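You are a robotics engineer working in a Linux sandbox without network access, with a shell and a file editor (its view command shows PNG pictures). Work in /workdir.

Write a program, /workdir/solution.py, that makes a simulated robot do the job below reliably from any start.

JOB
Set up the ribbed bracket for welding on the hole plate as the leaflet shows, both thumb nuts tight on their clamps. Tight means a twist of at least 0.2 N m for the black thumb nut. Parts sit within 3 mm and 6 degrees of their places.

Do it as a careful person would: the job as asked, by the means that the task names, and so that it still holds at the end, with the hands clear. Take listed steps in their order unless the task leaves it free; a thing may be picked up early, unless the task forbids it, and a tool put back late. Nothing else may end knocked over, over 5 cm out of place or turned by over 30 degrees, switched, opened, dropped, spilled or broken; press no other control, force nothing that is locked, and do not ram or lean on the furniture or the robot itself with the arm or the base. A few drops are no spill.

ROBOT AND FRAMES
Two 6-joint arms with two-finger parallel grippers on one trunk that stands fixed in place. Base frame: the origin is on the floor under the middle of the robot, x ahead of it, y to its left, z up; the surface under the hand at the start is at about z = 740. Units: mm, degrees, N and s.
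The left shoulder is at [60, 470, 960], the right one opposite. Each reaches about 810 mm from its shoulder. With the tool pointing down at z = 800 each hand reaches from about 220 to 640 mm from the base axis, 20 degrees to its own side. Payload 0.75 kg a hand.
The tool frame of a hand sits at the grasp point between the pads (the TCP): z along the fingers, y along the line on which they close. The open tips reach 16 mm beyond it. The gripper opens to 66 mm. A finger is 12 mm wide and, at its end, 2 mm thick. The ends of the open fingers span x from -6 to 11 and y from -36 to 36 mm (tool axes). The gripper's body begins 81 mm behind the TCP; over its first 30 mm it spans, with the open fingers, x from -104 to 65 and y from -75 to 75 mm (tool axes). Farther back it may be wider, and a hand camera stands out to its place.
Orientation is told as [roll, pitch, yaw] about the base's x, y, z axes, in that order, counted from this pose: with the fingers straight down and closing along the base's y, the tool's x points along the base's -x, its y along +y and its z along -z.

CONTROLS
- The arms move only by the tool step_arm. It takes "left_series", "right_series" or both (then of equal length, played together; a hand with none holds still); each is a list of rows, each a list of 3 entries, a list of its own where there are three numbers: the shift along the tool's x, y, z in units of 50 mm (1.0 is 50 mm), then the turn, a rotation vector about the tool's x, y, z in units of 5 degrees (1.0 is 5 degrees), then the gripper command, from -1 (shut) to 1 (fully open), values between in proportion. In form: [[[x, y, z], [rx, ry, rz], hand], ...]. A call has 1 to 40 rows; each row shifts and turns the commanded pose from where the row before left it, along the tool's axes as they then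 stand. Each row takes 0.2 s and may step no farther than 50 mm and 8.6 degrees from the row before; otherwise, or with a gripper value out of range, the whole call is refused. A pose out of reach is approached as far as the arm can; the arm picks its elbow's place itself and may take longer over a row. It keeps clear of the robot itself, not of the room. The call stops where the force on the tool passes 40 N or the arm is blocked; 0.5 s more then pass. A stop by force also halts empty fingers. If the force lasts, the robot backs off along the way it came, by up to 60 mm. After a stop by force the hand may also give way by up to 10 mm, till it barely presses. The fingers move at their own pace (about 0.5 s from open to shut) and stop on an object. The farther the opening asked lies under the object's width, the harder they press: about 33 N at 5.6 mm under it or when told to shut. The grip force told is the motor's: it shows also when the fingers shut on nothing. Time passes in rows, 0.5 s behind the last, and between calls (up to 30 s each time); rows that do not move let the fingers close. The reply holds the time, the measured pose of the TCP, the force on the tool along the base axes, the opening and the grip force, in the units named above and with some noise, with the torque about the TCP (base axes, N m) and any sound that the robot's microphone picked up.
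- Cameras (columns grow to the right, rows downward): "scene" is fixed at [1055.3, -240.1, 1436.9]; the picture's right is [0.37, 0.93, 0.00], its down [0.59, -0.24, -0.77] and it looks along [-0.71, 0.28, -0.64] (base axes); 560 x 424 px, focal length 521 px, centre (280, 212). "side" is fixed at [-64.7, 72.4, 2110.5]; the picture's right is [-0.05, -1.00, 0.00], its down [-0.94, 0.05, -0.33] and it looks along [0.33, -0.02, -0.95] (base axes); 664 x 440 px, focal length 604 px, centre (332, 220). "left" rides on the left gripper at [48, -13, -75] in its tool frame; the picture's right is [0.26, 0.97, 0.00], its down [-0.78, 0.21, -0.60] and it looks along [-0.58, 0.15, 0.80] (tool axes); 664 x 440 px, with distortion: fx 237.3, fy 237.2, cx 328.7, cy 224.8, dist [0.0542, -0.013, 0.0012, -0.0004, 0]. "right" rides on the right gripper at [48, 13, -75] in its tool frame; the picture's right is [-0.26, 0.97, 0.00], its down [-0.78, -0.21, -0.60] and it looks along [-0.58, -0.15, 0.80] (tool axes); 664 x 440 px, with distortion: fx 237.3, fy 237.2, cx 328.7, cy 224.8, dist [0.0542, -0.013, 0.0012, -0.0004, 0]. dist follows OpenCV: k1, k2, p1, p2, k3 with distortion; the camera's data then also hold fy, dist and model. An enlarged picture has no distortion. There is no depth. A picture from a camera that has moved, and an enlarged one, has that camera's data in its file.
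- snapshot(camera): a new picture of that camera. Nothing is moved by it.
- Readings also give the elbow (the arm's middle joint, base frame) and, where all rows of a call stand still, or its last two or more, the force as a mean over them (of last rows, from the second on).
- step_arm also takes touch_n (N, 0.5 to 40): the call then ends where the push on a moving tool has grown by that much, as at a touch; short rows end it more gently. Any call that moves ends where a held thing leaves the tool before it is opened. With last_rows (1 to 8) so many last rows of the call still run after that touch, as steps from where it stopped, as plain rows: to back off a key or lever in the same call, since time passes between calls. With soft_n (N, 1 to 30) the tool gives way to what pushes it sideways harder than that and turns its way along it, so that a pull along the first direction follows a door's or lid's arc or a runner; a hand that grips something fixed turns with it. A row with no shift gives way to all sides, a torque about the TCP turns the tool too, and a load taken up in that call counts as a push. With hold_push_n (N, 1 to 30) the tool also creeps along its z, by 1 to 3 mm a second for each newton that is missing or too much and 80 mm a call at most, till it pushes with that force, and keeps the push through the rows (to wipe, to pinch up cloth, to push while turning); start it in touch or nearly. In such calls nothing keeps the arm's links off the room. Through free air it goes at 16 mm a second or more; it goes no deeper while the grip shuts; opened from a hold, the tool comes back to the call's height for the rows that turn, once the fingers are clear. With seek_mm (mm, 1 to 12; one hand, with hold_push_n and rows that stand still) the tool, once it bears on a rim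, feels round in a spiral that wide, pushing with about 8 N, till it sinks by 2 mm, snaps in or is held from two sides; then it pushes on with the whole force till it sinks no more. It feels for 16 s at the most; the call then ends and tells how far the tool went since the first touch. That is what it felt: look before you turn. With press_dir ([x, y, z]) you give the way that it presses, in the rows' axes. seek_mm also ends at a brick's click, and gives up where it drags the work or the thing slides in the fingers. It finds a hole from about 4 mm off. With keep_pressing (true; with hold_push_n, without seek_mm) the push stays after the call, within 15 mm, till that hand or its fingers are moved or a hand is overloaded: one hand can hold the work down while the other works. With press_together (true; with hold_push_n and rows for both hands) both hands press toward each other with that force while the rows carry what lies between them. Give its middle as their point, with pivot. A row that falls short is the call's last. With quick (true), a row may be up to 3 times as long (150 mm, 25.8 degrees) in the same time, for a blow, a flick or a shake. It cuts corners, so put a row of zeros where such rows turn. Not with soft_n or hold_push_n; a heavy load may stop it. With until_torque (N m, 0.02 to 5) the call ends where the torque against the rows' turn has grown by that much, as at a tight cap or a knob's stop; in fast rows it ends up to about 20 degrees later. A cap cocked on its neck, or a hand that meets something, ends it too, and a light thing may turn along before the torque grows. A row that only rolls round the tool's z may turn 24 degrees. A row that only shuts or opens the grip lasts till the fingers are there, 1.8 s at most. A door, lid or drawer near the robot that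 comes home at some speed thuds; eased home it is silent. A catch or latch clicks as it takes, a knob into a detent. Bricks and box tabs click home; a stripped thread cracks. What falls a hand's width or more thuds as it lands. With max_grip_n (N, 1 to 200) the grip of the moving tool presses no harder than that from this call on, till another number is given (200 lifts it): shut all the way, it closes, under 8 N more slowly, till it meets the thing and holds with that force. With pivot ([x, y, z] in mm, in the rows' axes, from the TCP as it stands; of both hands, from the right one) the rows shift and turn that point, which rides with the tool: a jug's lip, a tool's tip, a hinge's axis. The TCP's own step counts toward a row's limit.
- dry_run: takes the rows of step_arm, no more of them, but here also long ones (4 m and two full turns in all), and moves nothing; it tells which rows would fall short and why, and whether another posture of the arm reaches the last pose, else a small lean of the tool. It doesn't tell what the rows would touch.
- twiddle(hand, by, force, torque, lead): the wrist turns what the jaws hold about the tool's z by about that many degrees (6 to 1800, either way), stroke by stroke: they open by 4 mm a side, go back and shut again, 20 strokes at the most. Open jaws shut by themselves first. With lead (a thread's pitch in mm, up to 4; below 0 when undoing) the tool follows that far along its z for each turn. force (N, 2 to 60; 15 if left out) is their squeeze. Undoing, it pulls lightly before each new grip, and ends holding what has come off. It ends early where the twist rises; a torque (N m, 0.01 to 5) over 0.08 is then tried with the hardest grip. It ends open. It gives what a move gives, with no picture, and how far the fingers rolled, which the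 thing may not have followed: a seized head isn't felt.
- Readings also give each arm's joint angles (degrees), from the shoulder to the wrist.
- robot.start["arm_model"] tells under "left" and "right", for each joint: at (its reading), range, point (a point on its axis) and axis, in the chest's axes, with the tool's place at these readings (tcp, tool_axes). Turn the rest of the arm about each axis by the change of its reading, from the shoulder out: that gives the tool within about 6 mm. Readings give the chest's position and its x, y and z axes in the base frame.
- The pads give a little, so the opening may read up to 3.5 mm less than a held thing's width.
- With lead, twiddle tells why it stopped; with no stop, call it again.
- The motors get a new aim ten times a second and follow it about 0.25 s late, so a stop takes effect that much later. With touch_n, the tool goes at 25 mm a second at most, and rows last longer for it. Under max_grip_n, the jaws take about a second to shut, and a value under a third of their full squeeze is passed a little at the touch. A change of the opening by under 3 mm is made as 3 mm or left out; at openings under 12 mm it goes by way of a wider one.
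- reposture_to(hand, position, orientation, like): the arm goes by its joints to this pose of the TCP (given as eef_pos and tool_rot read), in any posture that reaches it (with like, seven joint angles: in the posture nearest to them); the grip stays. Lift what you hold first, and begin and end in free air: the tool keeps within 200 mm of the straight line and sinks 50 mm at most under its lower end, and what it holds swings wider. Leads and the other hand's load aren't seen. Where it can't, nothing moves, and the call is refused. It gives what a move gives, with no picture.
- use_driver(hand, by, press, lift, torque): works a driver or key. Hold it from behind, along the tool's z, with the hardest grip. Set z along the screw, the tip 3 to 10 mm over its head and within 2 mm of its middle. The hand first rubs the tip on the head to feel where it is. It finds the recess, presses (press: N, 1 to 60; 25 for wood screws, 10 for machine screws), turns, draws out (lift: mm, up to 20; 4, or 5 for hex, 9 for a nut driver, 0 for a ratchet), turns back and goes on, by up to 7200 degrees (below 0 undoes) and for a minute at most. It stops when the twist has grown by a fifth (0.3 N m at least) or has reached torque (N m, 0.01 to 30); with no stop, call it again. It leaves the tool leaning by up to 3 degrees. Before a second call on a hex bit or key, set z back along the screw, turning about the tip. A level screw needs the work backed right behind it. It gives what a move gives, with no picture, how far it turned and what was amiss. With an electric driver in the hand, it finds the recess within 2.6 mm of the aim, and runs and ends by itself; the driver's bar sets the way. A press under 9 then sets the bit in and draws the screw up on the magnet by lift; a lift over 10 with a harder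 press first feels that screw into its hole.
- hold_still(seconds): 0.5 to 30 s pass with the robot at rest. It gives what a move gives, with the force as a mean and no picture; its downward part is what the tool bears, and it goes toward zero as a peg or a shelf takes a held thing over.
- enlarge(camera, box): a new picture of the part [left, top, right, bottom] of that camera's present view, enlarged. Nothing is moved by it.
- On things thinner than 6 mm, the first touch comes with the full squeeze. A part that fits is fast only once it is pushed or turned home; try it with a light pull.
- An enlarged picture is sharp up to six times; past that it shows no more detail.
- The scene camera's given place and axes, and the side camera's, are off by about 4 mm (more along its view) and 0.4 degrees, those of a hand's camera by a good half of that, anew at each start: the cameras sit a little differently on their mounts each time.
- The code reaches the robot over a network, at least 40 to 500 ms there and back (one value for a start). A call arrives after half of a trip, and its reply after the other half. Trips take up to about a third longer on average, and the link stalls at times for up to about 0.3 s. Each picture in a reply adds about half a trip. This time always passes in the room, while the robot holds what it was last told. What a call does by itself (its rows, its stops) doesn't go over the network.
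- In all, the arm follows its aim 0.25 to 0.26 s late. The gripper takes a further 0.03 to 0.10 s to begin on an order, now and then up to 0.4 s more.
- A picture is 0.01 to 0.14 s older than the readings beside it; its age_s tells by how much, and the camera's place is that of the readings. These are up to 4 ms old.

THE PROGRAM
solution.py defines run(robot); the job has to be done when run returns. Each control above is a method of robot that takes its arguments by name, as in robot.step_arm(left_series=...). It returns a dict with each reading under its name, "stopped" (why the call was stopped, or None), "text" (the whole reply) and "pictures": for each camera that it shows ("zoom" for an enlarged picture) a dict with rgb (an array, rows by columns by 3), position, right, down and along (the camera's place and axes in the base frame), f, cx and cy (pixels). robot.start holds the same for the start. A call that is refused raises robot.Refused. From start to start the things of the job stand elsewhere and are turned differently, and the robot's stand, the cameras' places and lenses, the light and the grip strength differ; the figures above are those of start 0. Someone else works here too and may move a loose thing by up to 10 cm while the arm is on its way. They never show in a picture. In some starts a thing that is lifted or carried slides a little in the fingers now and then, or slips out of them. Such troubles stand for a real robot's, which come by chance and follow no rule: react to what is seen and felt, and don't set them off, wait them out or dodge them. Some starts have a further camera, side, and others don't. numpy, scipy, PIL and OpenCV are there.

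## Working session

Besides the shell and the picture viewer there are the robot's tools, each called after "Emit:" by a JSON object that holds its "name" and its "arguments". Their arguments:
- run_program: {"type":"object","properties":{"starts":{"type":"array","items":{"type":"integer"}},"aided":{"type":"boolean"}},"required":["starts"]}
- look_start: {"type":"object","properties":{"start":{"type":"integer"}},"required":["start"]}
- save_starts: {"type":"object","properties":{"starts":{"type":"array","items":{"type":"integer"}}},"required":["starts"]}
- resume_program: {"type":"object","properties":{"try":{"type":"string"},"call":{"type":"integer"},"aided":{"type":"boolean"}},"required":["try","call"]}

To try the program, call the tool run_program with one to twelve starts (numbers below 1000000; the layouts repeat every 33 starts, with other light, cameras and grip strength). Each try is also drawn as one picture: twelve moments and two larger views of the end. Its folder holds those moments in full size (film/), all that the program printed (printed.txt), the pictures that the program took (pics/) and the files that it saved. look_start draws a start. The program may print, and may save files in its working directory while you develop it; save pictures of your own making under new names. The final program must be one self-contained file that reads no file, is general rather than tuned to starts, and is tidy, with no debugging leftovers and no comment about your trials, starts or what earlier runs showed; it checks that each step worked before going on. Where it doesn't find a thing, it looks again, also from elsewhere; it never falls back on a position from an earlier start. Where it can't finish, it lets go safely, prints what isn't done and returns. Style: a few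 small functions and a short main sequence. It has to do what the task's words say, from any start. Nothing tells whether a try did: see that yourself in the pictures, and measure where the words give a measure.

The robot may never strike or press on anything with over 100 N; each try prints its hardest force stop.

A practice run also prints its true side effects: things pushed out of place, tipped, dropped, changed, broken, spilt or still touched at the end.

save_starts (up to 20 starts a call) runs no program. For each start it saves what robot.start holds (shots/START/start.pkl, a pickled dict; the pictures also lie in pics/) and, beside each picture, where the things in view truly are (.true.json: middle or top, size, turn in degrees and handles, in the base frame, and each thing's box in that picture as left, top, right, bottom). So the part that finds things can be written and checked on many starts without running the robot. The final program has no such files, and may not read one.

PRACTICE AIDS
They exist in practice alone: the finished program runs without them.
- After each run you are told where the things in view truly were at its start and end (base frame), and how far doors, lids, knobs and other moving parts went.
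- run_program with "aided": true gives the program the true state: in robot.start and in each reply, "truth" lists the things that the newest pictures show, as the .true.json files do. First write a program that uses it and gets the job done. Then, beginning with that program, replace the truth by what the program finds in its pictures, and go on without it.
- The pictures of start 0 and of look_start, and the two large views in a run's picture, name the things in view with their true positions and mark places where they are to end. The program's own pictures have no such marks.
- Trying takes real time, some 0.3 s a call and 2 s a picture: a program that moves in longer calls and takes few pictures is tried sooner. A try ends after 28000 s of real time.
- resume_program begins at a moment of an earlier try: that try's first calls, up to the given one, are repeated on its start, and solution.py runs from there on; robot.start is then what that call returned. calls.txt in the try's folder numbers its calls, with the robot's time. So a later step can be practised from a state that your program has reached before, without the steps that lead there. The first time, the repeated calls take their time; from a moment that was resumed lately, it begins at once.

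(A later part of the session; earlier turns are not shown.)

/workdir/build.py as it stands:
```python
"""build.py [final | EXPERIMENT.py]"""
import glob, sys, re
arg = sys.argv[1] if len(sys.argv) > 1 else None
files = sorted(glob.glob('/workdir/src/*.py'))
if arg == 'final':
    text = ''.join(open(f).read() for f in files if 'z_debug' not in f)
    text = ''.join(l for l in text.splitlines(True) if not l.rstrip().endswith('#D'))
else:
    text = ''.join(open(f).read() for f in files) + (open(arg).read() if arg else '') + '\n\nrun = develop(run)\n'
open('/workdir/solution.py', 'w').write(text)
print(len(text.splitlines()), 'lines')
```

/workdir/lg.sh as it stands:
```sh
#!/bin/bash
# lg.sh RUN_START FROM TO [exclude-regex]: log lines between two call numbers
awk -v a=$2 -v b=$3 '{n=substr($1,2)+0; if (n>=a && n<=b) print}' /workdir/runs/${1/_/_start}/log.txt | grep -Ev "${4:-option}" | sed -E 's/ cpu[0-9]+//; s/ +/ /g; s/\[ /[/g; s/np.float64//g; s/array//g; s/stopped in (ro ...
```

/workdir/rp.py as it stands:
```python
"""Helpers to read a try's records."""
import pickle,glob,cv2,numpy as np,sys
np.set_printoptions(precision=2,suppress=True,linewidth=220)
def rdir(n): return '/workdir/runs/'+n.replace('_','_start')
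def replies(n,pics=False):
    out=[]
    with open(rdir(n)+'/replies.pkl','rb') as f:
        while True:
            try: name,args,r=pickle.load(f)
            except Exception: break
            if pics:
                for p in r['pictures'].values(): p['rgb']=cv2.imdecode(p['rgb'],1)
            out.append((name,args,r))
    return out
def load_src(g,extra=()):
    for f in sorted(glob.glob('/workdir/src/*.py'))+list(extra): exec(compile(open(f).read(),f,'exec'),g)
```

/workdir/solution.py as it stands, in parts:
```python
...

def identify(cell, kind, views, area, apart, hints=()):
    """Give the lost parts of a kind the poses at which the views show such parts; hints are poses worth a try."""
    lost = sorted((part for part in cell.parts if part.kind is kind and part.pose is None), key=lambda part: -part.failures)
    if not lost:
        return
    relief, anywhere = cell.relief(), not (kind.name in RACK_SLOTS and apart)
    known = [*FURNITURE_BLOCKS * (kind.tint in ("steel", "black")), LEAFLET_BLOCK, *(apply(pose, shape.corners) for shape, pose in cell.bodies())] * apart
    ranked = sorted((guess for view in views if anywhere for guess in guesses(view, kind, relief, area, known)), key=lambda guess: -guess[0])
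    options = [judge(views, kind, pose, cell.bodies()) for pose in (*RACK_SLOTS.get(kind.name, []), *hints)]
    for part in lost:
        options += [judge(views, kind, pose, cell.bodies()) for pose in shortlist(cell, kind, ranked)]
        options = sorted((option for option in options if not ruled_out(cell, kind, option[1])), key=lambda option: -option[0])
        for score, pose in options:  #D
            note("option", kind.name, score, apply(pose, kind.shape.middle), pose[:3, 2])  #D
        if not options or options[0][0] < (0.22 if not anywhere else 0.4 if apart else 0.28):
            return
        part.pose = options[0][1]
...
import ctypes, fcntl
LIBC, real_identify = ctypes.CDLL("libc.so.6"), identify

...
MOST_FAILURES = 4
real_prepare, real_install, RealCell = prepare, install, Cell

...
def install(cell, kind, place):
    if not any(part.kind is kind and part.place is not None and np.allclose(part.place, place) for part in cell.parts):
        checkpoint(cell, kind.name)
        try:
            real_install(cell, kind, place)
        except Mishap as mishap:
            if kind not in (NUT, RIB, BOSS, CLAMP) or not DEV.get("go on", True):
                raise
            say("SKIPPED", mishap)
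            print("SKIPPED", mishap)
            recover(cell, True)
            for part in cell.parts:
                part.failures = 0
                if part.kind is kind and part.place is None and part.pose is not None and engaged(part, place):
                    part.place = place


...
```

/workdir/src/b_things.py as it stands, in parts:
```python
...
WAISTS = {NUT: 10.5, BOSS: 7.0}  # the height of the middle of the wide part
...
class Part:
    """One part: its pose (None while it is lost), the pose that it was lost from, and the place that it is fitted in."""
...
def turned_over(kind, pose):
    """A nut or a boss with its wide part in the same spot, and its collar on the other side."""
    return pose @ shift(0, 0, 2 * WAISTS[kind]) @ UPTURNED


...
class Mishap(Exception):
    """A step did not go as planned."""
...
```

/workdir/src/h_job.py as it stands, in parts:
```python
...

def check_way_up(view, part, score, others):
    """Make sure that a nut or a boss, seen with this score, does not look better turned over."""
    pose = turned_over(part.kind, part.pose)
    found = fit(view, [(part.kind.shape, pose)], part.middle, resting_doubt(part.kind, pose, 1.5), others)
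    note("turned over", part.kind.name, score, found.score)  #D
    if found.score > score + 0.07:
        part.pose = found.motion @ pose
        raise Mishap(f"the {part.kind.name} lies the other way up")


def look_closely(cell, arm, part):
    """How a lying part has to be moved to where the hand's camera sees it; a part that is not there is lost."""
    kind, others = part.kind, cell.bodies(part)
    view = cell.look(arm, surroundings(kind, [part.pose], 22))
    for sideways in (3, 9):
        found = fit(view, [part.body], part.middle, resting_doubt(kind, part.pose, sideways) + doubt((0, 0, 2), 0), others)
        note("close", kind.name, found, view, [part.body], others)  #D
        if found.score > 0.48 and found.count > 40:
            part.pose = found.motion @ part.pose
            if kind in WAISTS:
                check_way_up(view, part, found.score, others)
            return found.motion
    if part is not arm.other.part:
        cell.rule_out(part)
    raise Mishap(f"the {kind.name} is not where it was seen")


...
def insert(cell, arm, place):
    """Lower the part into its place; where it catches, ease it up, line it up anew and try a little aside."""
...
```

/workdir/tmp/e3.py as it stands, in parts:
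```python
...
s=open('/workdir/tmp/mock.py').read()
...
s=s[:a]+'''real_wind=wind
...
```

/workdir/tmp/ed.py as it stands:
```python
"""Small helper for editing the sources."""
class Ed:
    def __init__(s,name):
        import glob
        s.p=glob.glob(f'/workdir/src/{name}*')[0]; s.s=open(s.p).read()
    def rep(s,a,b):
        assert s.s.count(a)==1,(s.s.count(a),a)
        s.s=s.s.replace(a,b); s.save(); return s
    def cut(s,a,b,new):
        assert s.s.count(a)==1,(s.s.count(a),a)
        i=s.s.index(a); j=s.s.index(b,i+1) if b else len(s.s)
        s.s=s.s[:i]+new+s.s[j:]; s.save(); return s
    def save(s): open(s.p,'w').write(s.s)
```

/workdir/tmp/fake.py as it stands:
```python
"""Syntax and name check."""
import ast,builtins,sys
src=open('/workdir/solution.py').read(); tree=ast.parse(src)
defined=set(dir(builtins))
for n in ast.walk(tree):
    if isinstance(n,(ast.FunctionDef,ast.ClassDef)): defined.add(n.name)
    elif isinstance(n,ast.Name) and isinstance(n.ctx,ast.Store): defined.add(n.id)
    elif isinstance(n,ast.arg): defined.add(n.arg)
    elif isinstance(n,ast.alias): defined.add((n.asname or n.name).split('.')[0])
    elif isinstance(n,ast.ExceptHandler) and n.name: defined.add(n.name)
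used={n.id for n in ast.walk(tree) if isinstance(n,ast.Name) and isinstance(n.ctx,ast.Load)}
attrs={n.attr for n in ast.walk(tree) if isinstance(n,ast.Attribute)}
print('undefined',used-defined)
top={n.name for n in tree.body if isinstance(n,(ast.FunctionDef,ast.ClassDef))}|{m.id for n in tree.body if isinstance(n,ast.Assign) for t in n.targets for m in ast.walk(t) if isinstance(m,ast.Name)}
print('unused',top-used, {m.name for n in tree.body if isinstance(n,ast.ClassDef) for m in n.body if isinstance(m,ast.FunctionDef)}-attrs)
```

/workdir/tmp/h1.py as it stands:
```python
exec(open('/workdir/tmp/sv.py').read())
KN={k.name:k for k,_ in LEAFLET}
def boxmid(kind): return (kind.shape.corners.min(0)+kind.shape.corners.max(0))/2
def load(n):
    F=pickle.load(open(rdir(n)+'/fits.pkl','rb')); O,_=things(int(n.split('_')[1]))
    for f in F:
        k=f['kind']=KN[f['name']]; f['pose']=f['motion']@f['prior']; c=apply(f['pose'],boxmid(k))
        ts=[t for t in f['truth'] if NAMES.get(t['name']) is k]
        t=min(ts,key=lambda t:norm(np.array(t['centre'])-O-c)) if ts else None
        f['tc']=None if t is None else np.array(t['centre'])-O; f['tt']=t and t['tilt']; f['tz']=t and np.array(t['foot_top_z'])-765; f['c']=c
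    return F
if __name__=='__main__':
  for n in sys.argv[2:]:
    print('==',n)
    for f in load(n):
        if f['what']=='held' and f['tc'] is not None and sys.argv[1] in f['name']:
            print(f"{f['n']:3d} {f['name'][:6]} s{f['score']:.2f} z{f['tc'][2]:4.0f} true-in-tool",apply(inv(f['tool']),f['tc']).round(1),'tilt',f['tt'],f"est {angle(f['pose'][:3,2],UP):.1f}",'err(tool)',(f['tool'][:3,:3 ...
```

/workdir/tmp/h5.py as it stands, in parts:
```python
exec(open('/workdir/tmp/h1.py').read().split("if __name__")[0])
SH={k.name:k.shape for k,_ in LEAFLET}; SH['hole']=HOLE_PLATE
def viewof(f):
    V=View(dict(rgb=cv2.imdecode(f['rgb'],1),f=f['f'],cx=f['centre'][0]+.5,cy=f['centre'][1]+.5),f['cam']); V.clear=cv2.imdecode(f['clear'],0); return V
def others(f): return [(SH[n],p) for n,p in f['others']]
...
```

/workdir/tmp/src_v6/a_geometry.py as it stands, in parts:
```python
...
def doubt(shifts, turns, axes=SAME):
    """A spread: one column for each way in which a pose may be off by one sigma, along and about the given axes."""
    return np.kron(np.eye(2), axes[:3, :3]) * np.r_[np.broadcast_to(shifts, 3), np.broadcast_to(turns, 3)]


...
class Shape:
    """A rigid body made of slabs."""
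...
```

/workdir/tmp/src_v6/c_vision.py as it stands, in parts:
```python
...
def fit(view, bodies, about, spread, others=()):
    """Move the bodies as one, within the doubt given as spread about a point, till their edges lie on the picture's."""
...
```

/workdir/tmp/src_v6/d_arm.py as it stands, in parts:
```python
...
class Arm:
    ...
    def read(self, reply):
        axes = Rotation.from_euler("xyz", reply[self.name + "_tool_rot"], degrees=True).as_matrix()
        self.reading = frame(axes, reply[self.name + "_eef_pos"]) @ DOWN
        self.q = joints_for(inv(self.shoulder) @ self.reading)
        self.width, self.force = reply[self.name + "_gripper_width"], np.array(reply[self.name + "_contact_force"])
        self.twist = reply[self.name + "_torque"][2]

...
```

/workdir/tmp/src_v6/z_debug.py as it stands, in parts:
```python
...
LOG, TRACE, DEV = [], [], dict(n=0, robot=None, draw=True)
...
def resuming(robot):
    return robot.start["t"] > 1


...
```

```bash
cd /workdir; export OMP_NUM_THREADS=1; python3 - <<'E'
import sys; sys.path.insert(0,'/workdir/tmp')
from ed import Ed
h=Ed('h')
h.cut('def check_way_up','def look_closely','''def check_way_up(view, part, score, others):
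    """Make sure on which side a nut or a boss, seen with this score, has its collar; one underneath is out of sight."""
    kind, collar = part.kind, Shape(part.kind.shape.slabs[1])
    here, there = (0.55 * score if pose[2, 2] > 0.7 else fit(view, [(collar, pose)], part.middle, doubt(0.3, 0.3), [(kind.shape, pose), *others]).score
                   for pose in (part.pose, turned_over(kind, part.pose)))
    note("collar", kind.name, here, there)  #D
    if there > here:
        part.pose = turned_over(kind, part.pose)
        raise Mishap(f"the {kind.name} lies the other way up")


''')
E
cat > tmp/g5.py <<'E'
exec(open('/workdir/tmp/h5.py').read().rsplit('if __name__',1)[0])
for n in sys.argv[1:]:
    out=[]
    for f in load(n):
        k=f['kind']
        if f['what']=='close' and k in WAISTS and f['score']>.45:
            V=viewof(f); P=Part(k); P.pose=f['pose']; got=[]
            def note(w,nm,a,b): got[:]=[a,b]
            try: check_way_up(V,P,f['score'],others(f)); fl=''
            except Mishap: fl=' FLIP'
            out.append(f"{f['n']}{k.name[-4:]} t{f['tt']} {got[0]:.2f}>{got[1]:.2f}{fl}")
    print(n,' | '.join(out))
E
python3 tmp/g5.py $(ls runs/*/fits.pkl | sed -E 's/runs.(...)_start([0-9]+).*/\1_\2/')
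```

```text
024_12 131 nut t0 0.34>0.24 | 150 nut t0 0.39>0.18 | 151 nut t0 0.31>0.17 | 154 nut t0 0.31>0.23 | 163 nut t0 0.38>0.19
024_17 
024_4 
024_5 
024_6 84 nut t0 0.33>0.16 | 106 nut t0 0.39>0.26 | 124 nut t0 0.36>0.24 | 127 nut t0 0.36>0.23
024_7 
024_8 88 nut t0 0.39>0.14 | 134 nut t0 0.32>0.14 | 154 nut t0 0.36>0.10 | 159 nut t0 0.28>0.18 | 164 nut t0 0.28>0.17 | 169 nut t0 0.30>0.18
024_9 82 nut t0 0.38>0.11 | 102 nut t0 0.35>0.11 | 105 nut t0 0.31>0.08 | 108 nut t0 0.36>0.15
025_0 85 nut t0 0.31>0.15 | 98 nut t0 0.34>0.07 | 119 nut t0 0.31>0.11 | 130 nut t0 0.28>0.19 | 219boss t0 0.05>0.04 | 220boss t0 0.03>0.03
025_1 16 nut t0 0.38>0.11 | 85 nut t0 0.37>0.15 | 88 nut t0 0.37>0.15
025_11 
025_13 84 nut t0 0.34>0.09 | 99 nut t0 0.38>0.17 | 134 nut t0 0.35>0.07 | 145 nut t0 0.30>0.17 | 241boss t0 0.42>0.15 | 255boss t0 0.36>0.24
025_14 99 nut t0 0.38>0.13 | 114 nut t0 0.39>0.10 | 161 nut t0 0.35>0.19 | 174 nut t0 0.37>0.16
025_15 16 nut t0 0.38>0.17 | 112 nut t0 0.36>0.18 | 125 nut t0 0.33>0.13 | 150 nut t0 0.34>0.24 | 163 nut t0 0.30>0.20 | 278boss t0 0.38>0.13 | 301boss t0 0.41>0.14
025_16 141 nut t0 0.35>0.17 | 154 nut t0 0.34>0.12 | 179 nut t0 0.37>0.16 | 182 nut t0 0.35>0.18 | 195 nut t0 0.33>0.12 | 280boss t0 0.44>0.16 | 294boss t0 0.35>0.20
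025_2 16 nut t0 0.37>0.19 | 88 nut t0 0.36>0.16 | 101 nut t0 0.35>0.15 | 126 nut t0 0.36>0.15 | 141 nut t0 0.38>0.11 | 293boss t0 0.46>0.16 | 316boss t0 0.43>0.15
025_3 91 nut t0 0.36>0.14 | 104 nut t0 0.33>0.09 | 125 nut t0 0.38>0.13 | 138 nut t0 0.30>0.08 | 235boss t0 0.38>0.12 | 251boss t0 0.41>0.12
026_10 82 nut t0 0.38>0.20 | 95 nut t0 0.38>0.13 | 116 nut t0 0.39>0.18 | 129 nut t0 0.32>0.19 | 223boss t90 0.60>0.16 | 226boss t90 0.00>0.12 FLIP | 240boss t0 0.49>0.17
026_14 107 nut t0 0.41>0.13 | 110 nut t180 0.32>0.42 FLIP | 127 nut t180 0.35>0.43 FLIP | 148 nut t0 0.39>0.24 | 161 nut t0 0.39>0.16 | 284boss t0 0.47>0.12 | 298boss t0 0.44>0.15
```

```bash
cd /workdir; export OMP_NUM_THREADS=1; python3 - <<'E'
import sys; sys.path.insert(0,'/workdir/tmp')
from ed import Ed
h=Ed('h')
h.cut('def check_way_up','def look_closely','''def check_way_up(view, part, score, others):
    """Make sure on which side a nut or a boss has its collar; a collar out of sight counts by the score of the whole."""
    kind, collar, scores = part.kind, Shape(part.kind.shape.slabs[1]), []
    for pose in (part.pose, turned_over(kind, part.pose)):
        found = fit(view, [(collar, pose)], part.middle, doubt(0.3, 0.3), [(kind.shape, pose), *others])
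        scores.append(found.score if found.count > 40 and pose[2, 2] < 0.7 else 0.55 * score)
    note("collar", kind.name, *scores)  #D
    if scores[1] > scores[0]:
        part.pose = pose
        raise Mishap(f"the {kind.name} lies the other way up")


''')
E
python3 tmp/g5.py 026_10 026_14 025_0
cat > tmp/mk.py <<'E'
"""mk.py RUN_START FUNCTION CALL: replays a try; at the first entry of the function from that call on, saves a state to resume from."""
import sys,os,pickle,re,cv2,numpy as np
sys.path.insert(0,'/workdir')
from rp import replies,rdir
n,fn,at=sys.argv[1],sys.argv[2],int(sys.argv[3])
G={'__name__':'sol'}; exec(open(rdir(n)+'/solution.py').read(),G)
R=replies(n)
dec=lambda r: dict(r,pictures={k:dict(p,rgb=cv2.imdecode(p['rgb'],1)) for k,p in r['pictures'].items()})
class Robot:
    Refused=KeyError; calls=0; start=dec(R[0][2]); truth=None; t=0
    origin=pickle.load(open([rdir(n)+'/'+f for f in os.listdir(rdir(n)) if f.startswith('state_')][0],'rb'))['origin']
    def __getattr__(s,name):
        def call(**k):
            s.calls+=1
            assert R[s.calls][0]==name,(s.calls,name,R[s.calls][0])
            s.t=R[s.calls][2].get('t',s.t)
            return dec(R[s.calls][2])
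        return call
robot=Robot(); cells=[]; save=G['checkpoint']; real=G[fn]
for k in('trace','checkpoint','say','note'): G[k]=lambda *a:None
G['truth']=lambda k:''
def Cell(r): cells.append(G['RealCell'](r)); return cells[0]
def hook(*a,**k):
    if robot.calls>=at:
        os.chdir('/workdir/runs/made'); G['DEV']['robot']=robot; save(cells[0],fn); print('saved at call',robot.calls,robot.t); sys.exit()
    return real(*a,**k)
os.makedirs('/workdir/runs/made',exist_ok=True)
G.update({'Cell':Cell,'prepare':G['real_prepare'],'identify':G['real_identify'],fn:hook})
G['run'].__closure__[0].cell_contents(robot)
E
python3 tmp/mk.py 026_14 search 331; sed -n 328,336p runs/026_start14/calls.txt | cut -c1-150; python3 build.py; python3 tmp/fake.py | tail -3
```

```text
026_10 82 nut t0 0.38>0.19 | 95 nut t0 0.38>0.13 | 116 nut t0 0.39>0.19 | 129 nut t0 0.32>0.15 | 223boss t90 0.39>0.39 | 226boss t90 0.43>0.13 | 240boss t0 0.49>0.18
026_14 107 nut t0 0.41>0.14 | 110 nut t180 0.32>0.43 FLIP | 127 nut t180 0.35>0.43 FLIP | 148 nut t0 0.39>0.24 | 161 nut t0 0.39>0.16 | 284boss t0 0.47>0.12 | 298boss t0 0.44>0.14
025_0 85 nut t0 0.31>0.14 | 98 nut t0 0.34>0.07 | 119 nut t0 0.31>0.11 | 130 nut t0 0.28>0.20 | 219boss t0 0.28>0.28 | 220boss t0 0.26>0.26
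saved at call 334 651.5
328 641.3 s step_arm
329 643.5 s step_arm
330 643.8 s enlarge
331 647.9 s step_arm
332 649.2 s step_arm
333 650.4 s step_arm
334 651.5 s reposture_to
335 652.8 s step_arm
336 654.8 s step_arm
2229 lines
undefined set()
unused {'LOG'} {'__getattr__', '__init__'}
```

```bash
cd /workdir; python3 - <<'E'
import sys; sys.path.insert(0,'/workdir/tmp')
from ed import Ed
z=Ed('z')
z.rep('''                    part.place = place
''','''                    part.place = place
        if resuming(cell.robot):
            raise Mishap("the resumed step is over")
''')
z.rep('MOST_FAILURES = 4','MOST_FAILURES = 7')
z.rep('''    DEV["state"], robot.origin''','''    for p, last in zip(cell.parts, state.get("last", [])):
        p.last_pose = last
    DEV["state"], robot.origin''')
z.rep('label=label,','label=label, last=[p.last_pose for p in cell.parts],')
E
python3 - <<'E'
import pickle,glob,numpy as np
f=glob.glob('/workdir/runs/made/state_*')[0]; s=pickle.load(open(f,'rb'))
P=np.eye(4); P[:3,3]=[-30,-125,60]
s['last']=[P if p[0] is None else None for p in s['parts']]; pickle.dump(s,open(f,'wb')); print(f,[p[0] is None for p in s['parts']])
E
python3 build.py
```

```text
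/workdir/runs/made/state_651.5.pkl [False, False, False, False, False, False, True, False, False, False, False, False, False, False, False, False]
2233 lines
```

Emit:
{"name": "resume_program", "arguments": {"try": "026_start14", "call": 334, "aided": true}}

```text
start 14: the program ran to its end; ended at 1065 s after 226 calls; force stops 5, the hardest at 40 N; side effects: none; picture: runs/027_start14/film.png
truly, at the start (base frame, mm): copper backing plate middle [485.0, -240.0, 752.0], turned -90.0 degrees; bracket foot plate middle [560.0, -238.0, 752.0], turned -91.0 degrees; bracket top plate middle [713.0, -169.0, 751.0], turned -90.0 degrees; bracket web middle [570.0, 360.0, 775.0], turned -90.0 degrees; bracket rib middle [648.0, 426.0, 770.0], turned 0.0 degrees; bracket rib middle [648.0, 382.0, 770.0], turned 0.0 degrees; bracket rib middle [648.0, 338.0, 770.0], turned 0.0 degrees; bracket rib middle [648.0, 294.0, 770.0], turned 0.0 degrees; locating pin middle [452.0, 440.0, 766.0], turned 10.0 degrees; weld boss middle [608.0, 240.0, 750.0], turned -80.0 degrees; strap clamp middle [449.0, -17.0, 747.0], turned 68.0 degrees; locating pin middle [494.0, 115.0, 766.0], turned 151.0 degrees; weld boss middle [651.0, -119.0, 750.0], turned -10.0 degrees; strap clamp middle [376.0, -177.0, 747.0], turned 137.0 degrees; black thumb nut middle [705.0, 256.0, 748.0], turned 68.0 degrees; black thumb nut middle [442.0, -94.0, 748.0], turned 171.0 degrees
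truly, at the end (base frame, mm): copper backing plate middle [590.0, 70.0, 767.0], turned -90.0 degrees; bracket foot plate middle [590.0, 70.0, 772.0], turned -90.0 degrees; bracket top plate middle [713.0, -169.0, 751.0], turned -90.0 degrees; bracket web middle [570.0, 360.0, 775.0], turned -90.0 degrees; bracket rib middle [648.0, 426.0, 770.0], turned 0.0 degrees; bracket rib middle [648.0, 382.0, 770.0], turned 0.0 degrees; bracket rib middle [648.0, 338.0, 770.0], turned 0.0 degrees; bracket rib middle [648.0, 294.0, 770.0], turned 0.0 degrees; locating pin middle [590.0, 145.0, 766.0], turned 84.0 degrees; weld boss middle [608.0, 240.0, 750.0], turned -80.0 degrees; strap clamp middle [590.0, 186.0, 776.0], turned 90.0 degrees; locating pin middle [590.0, -5.0, 766.0], turned 103.0 degrees; weld boss middle [651.0, -119.0, 750.0], turned -10.0 degrees; strap clamp middle [590.0, -45.0, 775.0], turned -90.0 degrees; black thumb nut middle [590.0, -55.0, 794.0], turned 179.0 degrees; black thumb nut middle [532.0, -52.0, 773.0], turned 22.0 degrees
Stopped, as the resumed step is over. Not fitted: thumb nut, web, rib, rib, rib, rib, top plate, weld boss, weld boss
```

```bash
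cd /workdir; W=220 ./lg.sh 027_14 0 100 "option|register|settle|wind|confirm"
```

```text
[0 t652] RESUMED search 651.50 651.50 0.00
[0 t652] CHECKPOINT thumb nut call 0
[0 t652] plan thumb nut 19.25 ('left', 'set down', ([0., 0., 18.]), 27.4, 30, 30)
[6 t665] close thumb nut #1 score 0.69 n173 [-0.94 0.85 1.41 0.16 0.37 -0. ]
[6 t665] collar thumb nut 0.38 0.22
[9 t670] gripped left 26.10 27.40 [0.85 -1.46 0.72 -0.29 -0.09 0.08]
[13 t675] held thumb nut #2 score 0.70 n148 [2.42 -1.52 -0.75 -0.09 -0.31 0.03]
[13 t675] held thumb nut #3 score 0.72 n149 [2.48 -1.55 -0.81 -0.08 -0.36 0.07]
[13 t675] leg thumb nut 10.12 set down
[24 t696] plan thumb nut 3.37 ('right', 'fit', ([0., 0., 11.]), 27.4, 40, 40)
[27 t706] close thumb nut #4 score 0.71 n171 [0.32 -0.99 -0.83 -0.05 0.05 0. ]
[27 t706] collar thumb nut 0.39 0.17
[31 t713] gripped right 26.40 27.40 [1.55 0.87 -0.07 0.03 -0.49 0.08]
[33 t715] held thumb nut #5 score 0.69 n138 [0.01 0.17 0.19 0.36 -0.28 0. ]
[33 t715] held thumb nut #6 score 0.69 n138 [0. 0.17 0.19 0.36 -0.29 -0.01]
[33 t715] leg thumb nut 2.09 fit
[35 t719] held thumb nut #8 score 0.66 n135 [0.3 0.82 -0.05 0.54 -0.31 -0.02]
[35 t719] held thumb nut #9 score 0.68 n135 [0.91 2.29 -0.65 1.01 -0.53 -0.07]
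[37 t722] held thumb nut #11 score 0.64 n133 [0.21 0.48 0.06 0.37 -0.41 -0. ]
[37 t722] held thumb nut #12 score 0.68 n134 [0.86 2.37 -0.74 1.04 -0.57 -0.06]
[40 t727] nut 6.33 16 0 [0.54 1.03 -1.32 0.31 -0.17 -0.18]
[44 t732] stroke 6.74 120 [0. -0.07]
[50 t743] stroke 6.58 40 [0. -0.07 -0.08]
[56 t755] stroke 6.22 -40 [-0.07 -0.08 -0.01]
[57 t757] plan thumb nut 4.19 ('right', 'fit', ([0., 0., 11.]), 27.4, 40, 40)
[61 t764] close thumb nut #19 score 0.75 n174 [-0.46 0.28 0.24 -0.07 -0.15 -0. ]
[61 t764] collar thumb nut 0.41 0.08
[64 t769] gripped right 26.70 27.40 [0.51 0.95 0.05 0.27 -0.02 -0.38]
[65 t771] nut 6.45 16 0 [0.24 0.15 -0.05 0.32 -0.13 0.19]
[69 t777] stroke 5.97 2920 [0. -0.25]
[75 t788] stroke 5.73 2840 [0. -0.25 -0.05]
[81 t799] stroke 5.48 2760 [-0.25 -0.05 -0.1 ]
[87 t810] stroke 5.27 2680 [-0.05 -0.1 0.02]
[93 t822] stroke 4.90 2600 [-0.1 0.02 -0.16]
[99 t833] stroke 4.70 2520 [0.02 -0.16 0.02]
```

```bash
cd /workdir; python3 - <<'E'
import sys; sys.path.insert(0,'/workdir/tmp')
from ed import Ed
z=Ed('z')
z.rep('''def prepare(cell):''','''real_screw = screw


def screw(cell, arm, place, degrees):
    real_screw(cell, arm, place, degrees)
    if resuming(cell.robot):
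        raise EOFError("resumed step over")


def prepare(cell):''')
import pickle,glob,numpy as np
f=glob.glob('/workdir/runs/made/state_*')[0]; s=pickle.load(open(f,'rb'))
P=np.eye(4); P[:3,3]=[-57.5,-121.5,-5]
s['parts'][6]=(P,)+s['parts'][6][1:]; pickle.dump(s,open(f,'wb'))
E
rm runs/027_start14/state_*; python3 build.py
```

```text
2242 lines
```

Emit:
{"name": "resume_program", "arguments": {"try": "026_start14", "call": 334, "aided": true}}

```text
start 14: the program ran to its end; ended at 762 s after 57 calls; force stops 0; side effects: none; picture: runs/028_start14/film.png
truly, at the start (base frame, mm): copper backing plate middle [485.0, -240.0, 752.0], turned -90.0 degrees; bracket foot plate middle [560.0, -238.0, 752.0], turned -91.0 degrees; bracket top plate middle [713.0, -169.0, 751.0], turned -90.0 degrees; bracket web middle [570.0, 360.0, 775.0], turned -90.0 degrees; bracket rib middle [648.0, 426.0, 770.0], turned 0.0 degrees; bracket rib middle [648.0, 382.0, 770.0], turned 0.0 degrees; bracket rib middle [648.0, 338.0, 770.0], turned 0.0 degrees; bracket rib middle [648.0, 294.0, 770.0], turned 0.0 degrees; locating pin middle [452.0, 440.0, 766.0], turned 10.0 degrees; weld boss middle [608.0, 240.0, 750.0], turned -80.0 degrees; strap clamp middle [449.0, -17.0, 747.0], turned 68.0 degrees; locating pin middle [494.0, 115.0, 766.0], turned 151.0 degrees; weld boss middle [651.0, -119.0, 750.0], turned -10.0 degrees; strap clamp middle [376.0, -177.0, 747.0], turned 137.0 degrees; black thumb nut middle [705.0, 256.0, 748.0], turned 68.0 degrees; black thumb nut middle [442.0, -94.0, 748.0], turned 171.0 degrees
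truly, at the end (base frame, mm): copper backing plate middle [590.0, 70.0, 767.0], turned -90.0 degrees; bracket foot plate middle [590.0, 70.0, 772.0], turned -90.0 degrees; bracket top plate middle [713.0, -169.0, 751.0], turned -90.0 degrees; bracket web middle [570.0, 360.0, 775.0], turned -90.0 degrees; bracket rib middle [648.0, 426.0, 770.0], turned 0.0 degrees; bracket rib middle [648.0, 382.0, 770.0], turned 0.0 degrees; bracket rib middle [648.0, 338.0, 770.0], turned 0.0 degrees; bracket rib middle [648.0, 294.0, 770.0], turned 0.0 degrees; locating pin middle [590.0, 145.0, 766.0], turned 84.0 degrees; weld boss middle [608.0, 240.0, 750.0], turned -80.0 degrees; strap clamp middle [590.0, 186.0, 776.0], turned 90.0 degrees; locating pin middle [590.0, -5.0, 766.0], turned 103.0 degrees; weld boss middle [651.0, -119.0, 750.0], turned -10.0 degrees; strap clamp middle [590.0, -45.0, 776.0], turned -90.0 degrees; black thumb nut middle [705.0, 256.0, 748.0], turned 68.0 degrees; black thumb nut middle [590.0, -55.0, 800.0], turned 177.0 degrees
(cell, kind, place)
    ~~~~~~~^^^^^^^^^^^^^^^^^^^
  File "solution.py", line 2121, in install
    real_install(cell, kind, place)
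    ~~~~~~~~~~~~^^^^^^^^^^^^^^^^^^^
  File "solution.py", line 2005, in install
    bring(cell, part, place)
    ~~~~~^^^^^^^^^^^^^^^^^^^
  File "solution.py", line 1983, in bring
    carry_on(cell, holder, place)
    ~~~~~~~~^^^^^^^^^^^^^^^^^^^^^
  File "solution.py", line 1943, in carry_on
    screw(cell, arm, place, 200)
    ~~~~~^^^^^^^^^^^^^^^^^^^^^^^
  File "solution.py", line 2142, in screw
    raise EOFError("resumed step over")
EOFError: resumed step over
```

```bash
cd /workdir; W=220 ./lg.sh 028_14 0 300 "option|register|settle|wind"
```

```text
[0 t652] RESUMED search 651.50 651.50 0.00
[0 t652] CHECKPOINT thumb nut call 0
[0 t652] plan thumb nut 5.78 ('right', 'fit', ([0. , 0. , 13.5]), 27.4, 40, 40)
[5 t658] close thumb nut #1 score 0.54 n167 [-0.13 -0.78 0.5 -0.15 -0.42 0. ]
[5 t658] collar thumb nut 0.30 0.42
[5 t658] MISHAP the thumb nut lies the other way up <[115, 186, -17] y68.0 t0> <[-58, -122, 8] y22.0 t180>
[7 t661] plan thumb nut 24.10 ('left', 'set down', ([0., 0., 8.]), 27.4, 45, 45)
[10 t671] close thumb nut #2 score 0.50 n192 [0.11 0.1 -0.66 -0.07 0.34 -0. ]
[10 t671] collar thumb nut 0.43 0.27
[13 t676] gripped left 26.40 27.40 [0.94 0.44 -0.93 0.06 -0.01 0.37]
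[16 t680] held thumb nut #3 score 0.58 n154 [-0.01 0.23 0.53 0.53 0.02 -0.01]
[16 t680] held thumb nut #4 score 0.58 n154 [-0.01 0.23 0.54 0.53 0.02 -0. ]
[16 t680] held thumb nut #5 score 0.59 n155 [-0.02 0.22 0.53 0.53 0.02 0.04]
[16 t680] leg thumb nut 18.38 set down
[24 t698] plan thumb nut 5.14 ('right', 'fit', ([0., 0., 11.]), 27.4, 44, 45)
[27 t708] close thumb nut #6 score 0.57 n181 [-15.35 -0.61 -0.42 0.71 -0.49 -0.39]
[27 t708] collar thumb nut 0.31 0.07
[29 t710] close thumb nut #7 score 0.60 n183 [-0.26 0.05 -0.46 0.03 -0.45 0.16]
[29 t710] collar thumb nut 0.33 0.08
[32 t716] gripped right 26.40 27.40 [0.65 0.21 0.4 -0.02 -0.09 -0.13]
[34 t718] held thumb nut #8 score 0.67 n140 [-0.1 -0.12 0.1 -0.02 0.01 -0.04]
[34 t718] held thumb nut #9 score 0.67 n140 [-0.1 -0.12 0.1 -0.02 0.01 -0.04]
[34 t718] leg thumb nut 3.11 fit
[36 t725] held thumb nut #11 score 0.66 n137 [0.08 0.13 0.07 0.08 -0.14 -0.01]
[36 t725] held thumb nut #12 score 0.65 n134 [0.16 0.21 0.04 0.08 -0.17 -0.03]
[39 t729] held thumb nut #14 score 0.65 n138 [0.3 0.49 -0.05 0.17 -0.17 -0.01]
[39 t729] held thumb nut #15 score 0.66 n140 [0.92 1.17 -0.31 0.36 -0.23 -0.06]
[40 t732] nut 6.59 16 3 [0.11 0.24 -1.02 0.08 -0.08 0.46]
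[44 t737] confirm thumb nut #17 score 0.73 n175 [0.35 -0.19 -0.77 -0.06 0. 0. ]
[44 t737] confirmed thumb nut [0.4 0.79] <[115, 186, -17] y68.0 t0> <[0, -125, 36] y-38.0 t0>
[44 t737] stroke 6.83 135 [0. -0.14]
[50 t748] confirm thumb nut #19 score 0.74 n170 [0.21 -0.18 -0.19 -0.06 -0.03 -0. ]
[50 t748] confirmed thumb nut [0.28 0.21] <[115, 186, -17] y68.0 t0> <[0, -125, 35] y-113.0 t0>
[50 t748] stroke 6.64 55 [0. -0.14 -0.15]
[56 t759] confirm thumb nut #21 score 0.74 n166 [0.3 -0.13 -0.26 -0.02 -0.04 0. ]
[56 t759] confirmed thumb nut [0.33 0.27] <[115, 186, -17] y68.0 t0> <[0, -125, 35] y177.0 t0>
[56 t759] stroke 6.38 -25 [-0.14 -0.15 -0.15]
[57 t762] Traceback (most recent call last):
 File "solution.py", line 2190, in run
 body(robot)
 ~~~~^^^^^^^
 File "solution.py", line 2026, in run
 install(cell, kind, place)
 ~~~~~~~^^^^^^^^^^^^^^^^^^^
 File "solution.py", line 2121, in install
 real_install(cell, kind, place)
 ~~~~~~~~~~~~^^^^^^^^^^^^^^^^^^^
 File "solution.py", line 2005, in install
 bring(cell, part, place)
 ~~~~~^^^^^^^^^^^^^^^^^^^
 File "solution.py", line 1983, in bring
 carry_on(cell, holder, place)
 ~~~~~~~~^^^^^^^^^^^^^^^^^^^^^
 File "solution.py", line 1943, in carry_on
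 screw(cell, arm, place, 200)
 ~~~~~^^^^^^^^^^^^^^^^^^^^^^^
 File "solution.py", line 2142, in screw
 raise EOFError("resumed step over")
EOFError: resumed step over

[57 t762] end
```

```bash
cd /workdir; export OMP_NUM_THREADS=1; timeout 500 python3 tmp/mock.py 3 | tail -5
```

```text
677 leg thumb nut 3.3 fit
686 nut 2.7 14 0 [ 0.1  0.  -4.9  0.  -0.   0. ]
Stopped, as a thumb nut could not be fitted: the thumb nut lies the other way up. Not fitted: thumb nut, thumb nut, web, rib, rib, rib, rib, top plate, weld boss, weld boss
712 GAVE UP a thumb nut could not be fitted: the thumb nut lies the other way up
START 3 sim time 722 cpu 27 left ['thumb nut', 'thumb nut', 'web', 'rib', 'rib', 'rib', 'rib', 'top plate', 'weld boss', 'weld boss']
```

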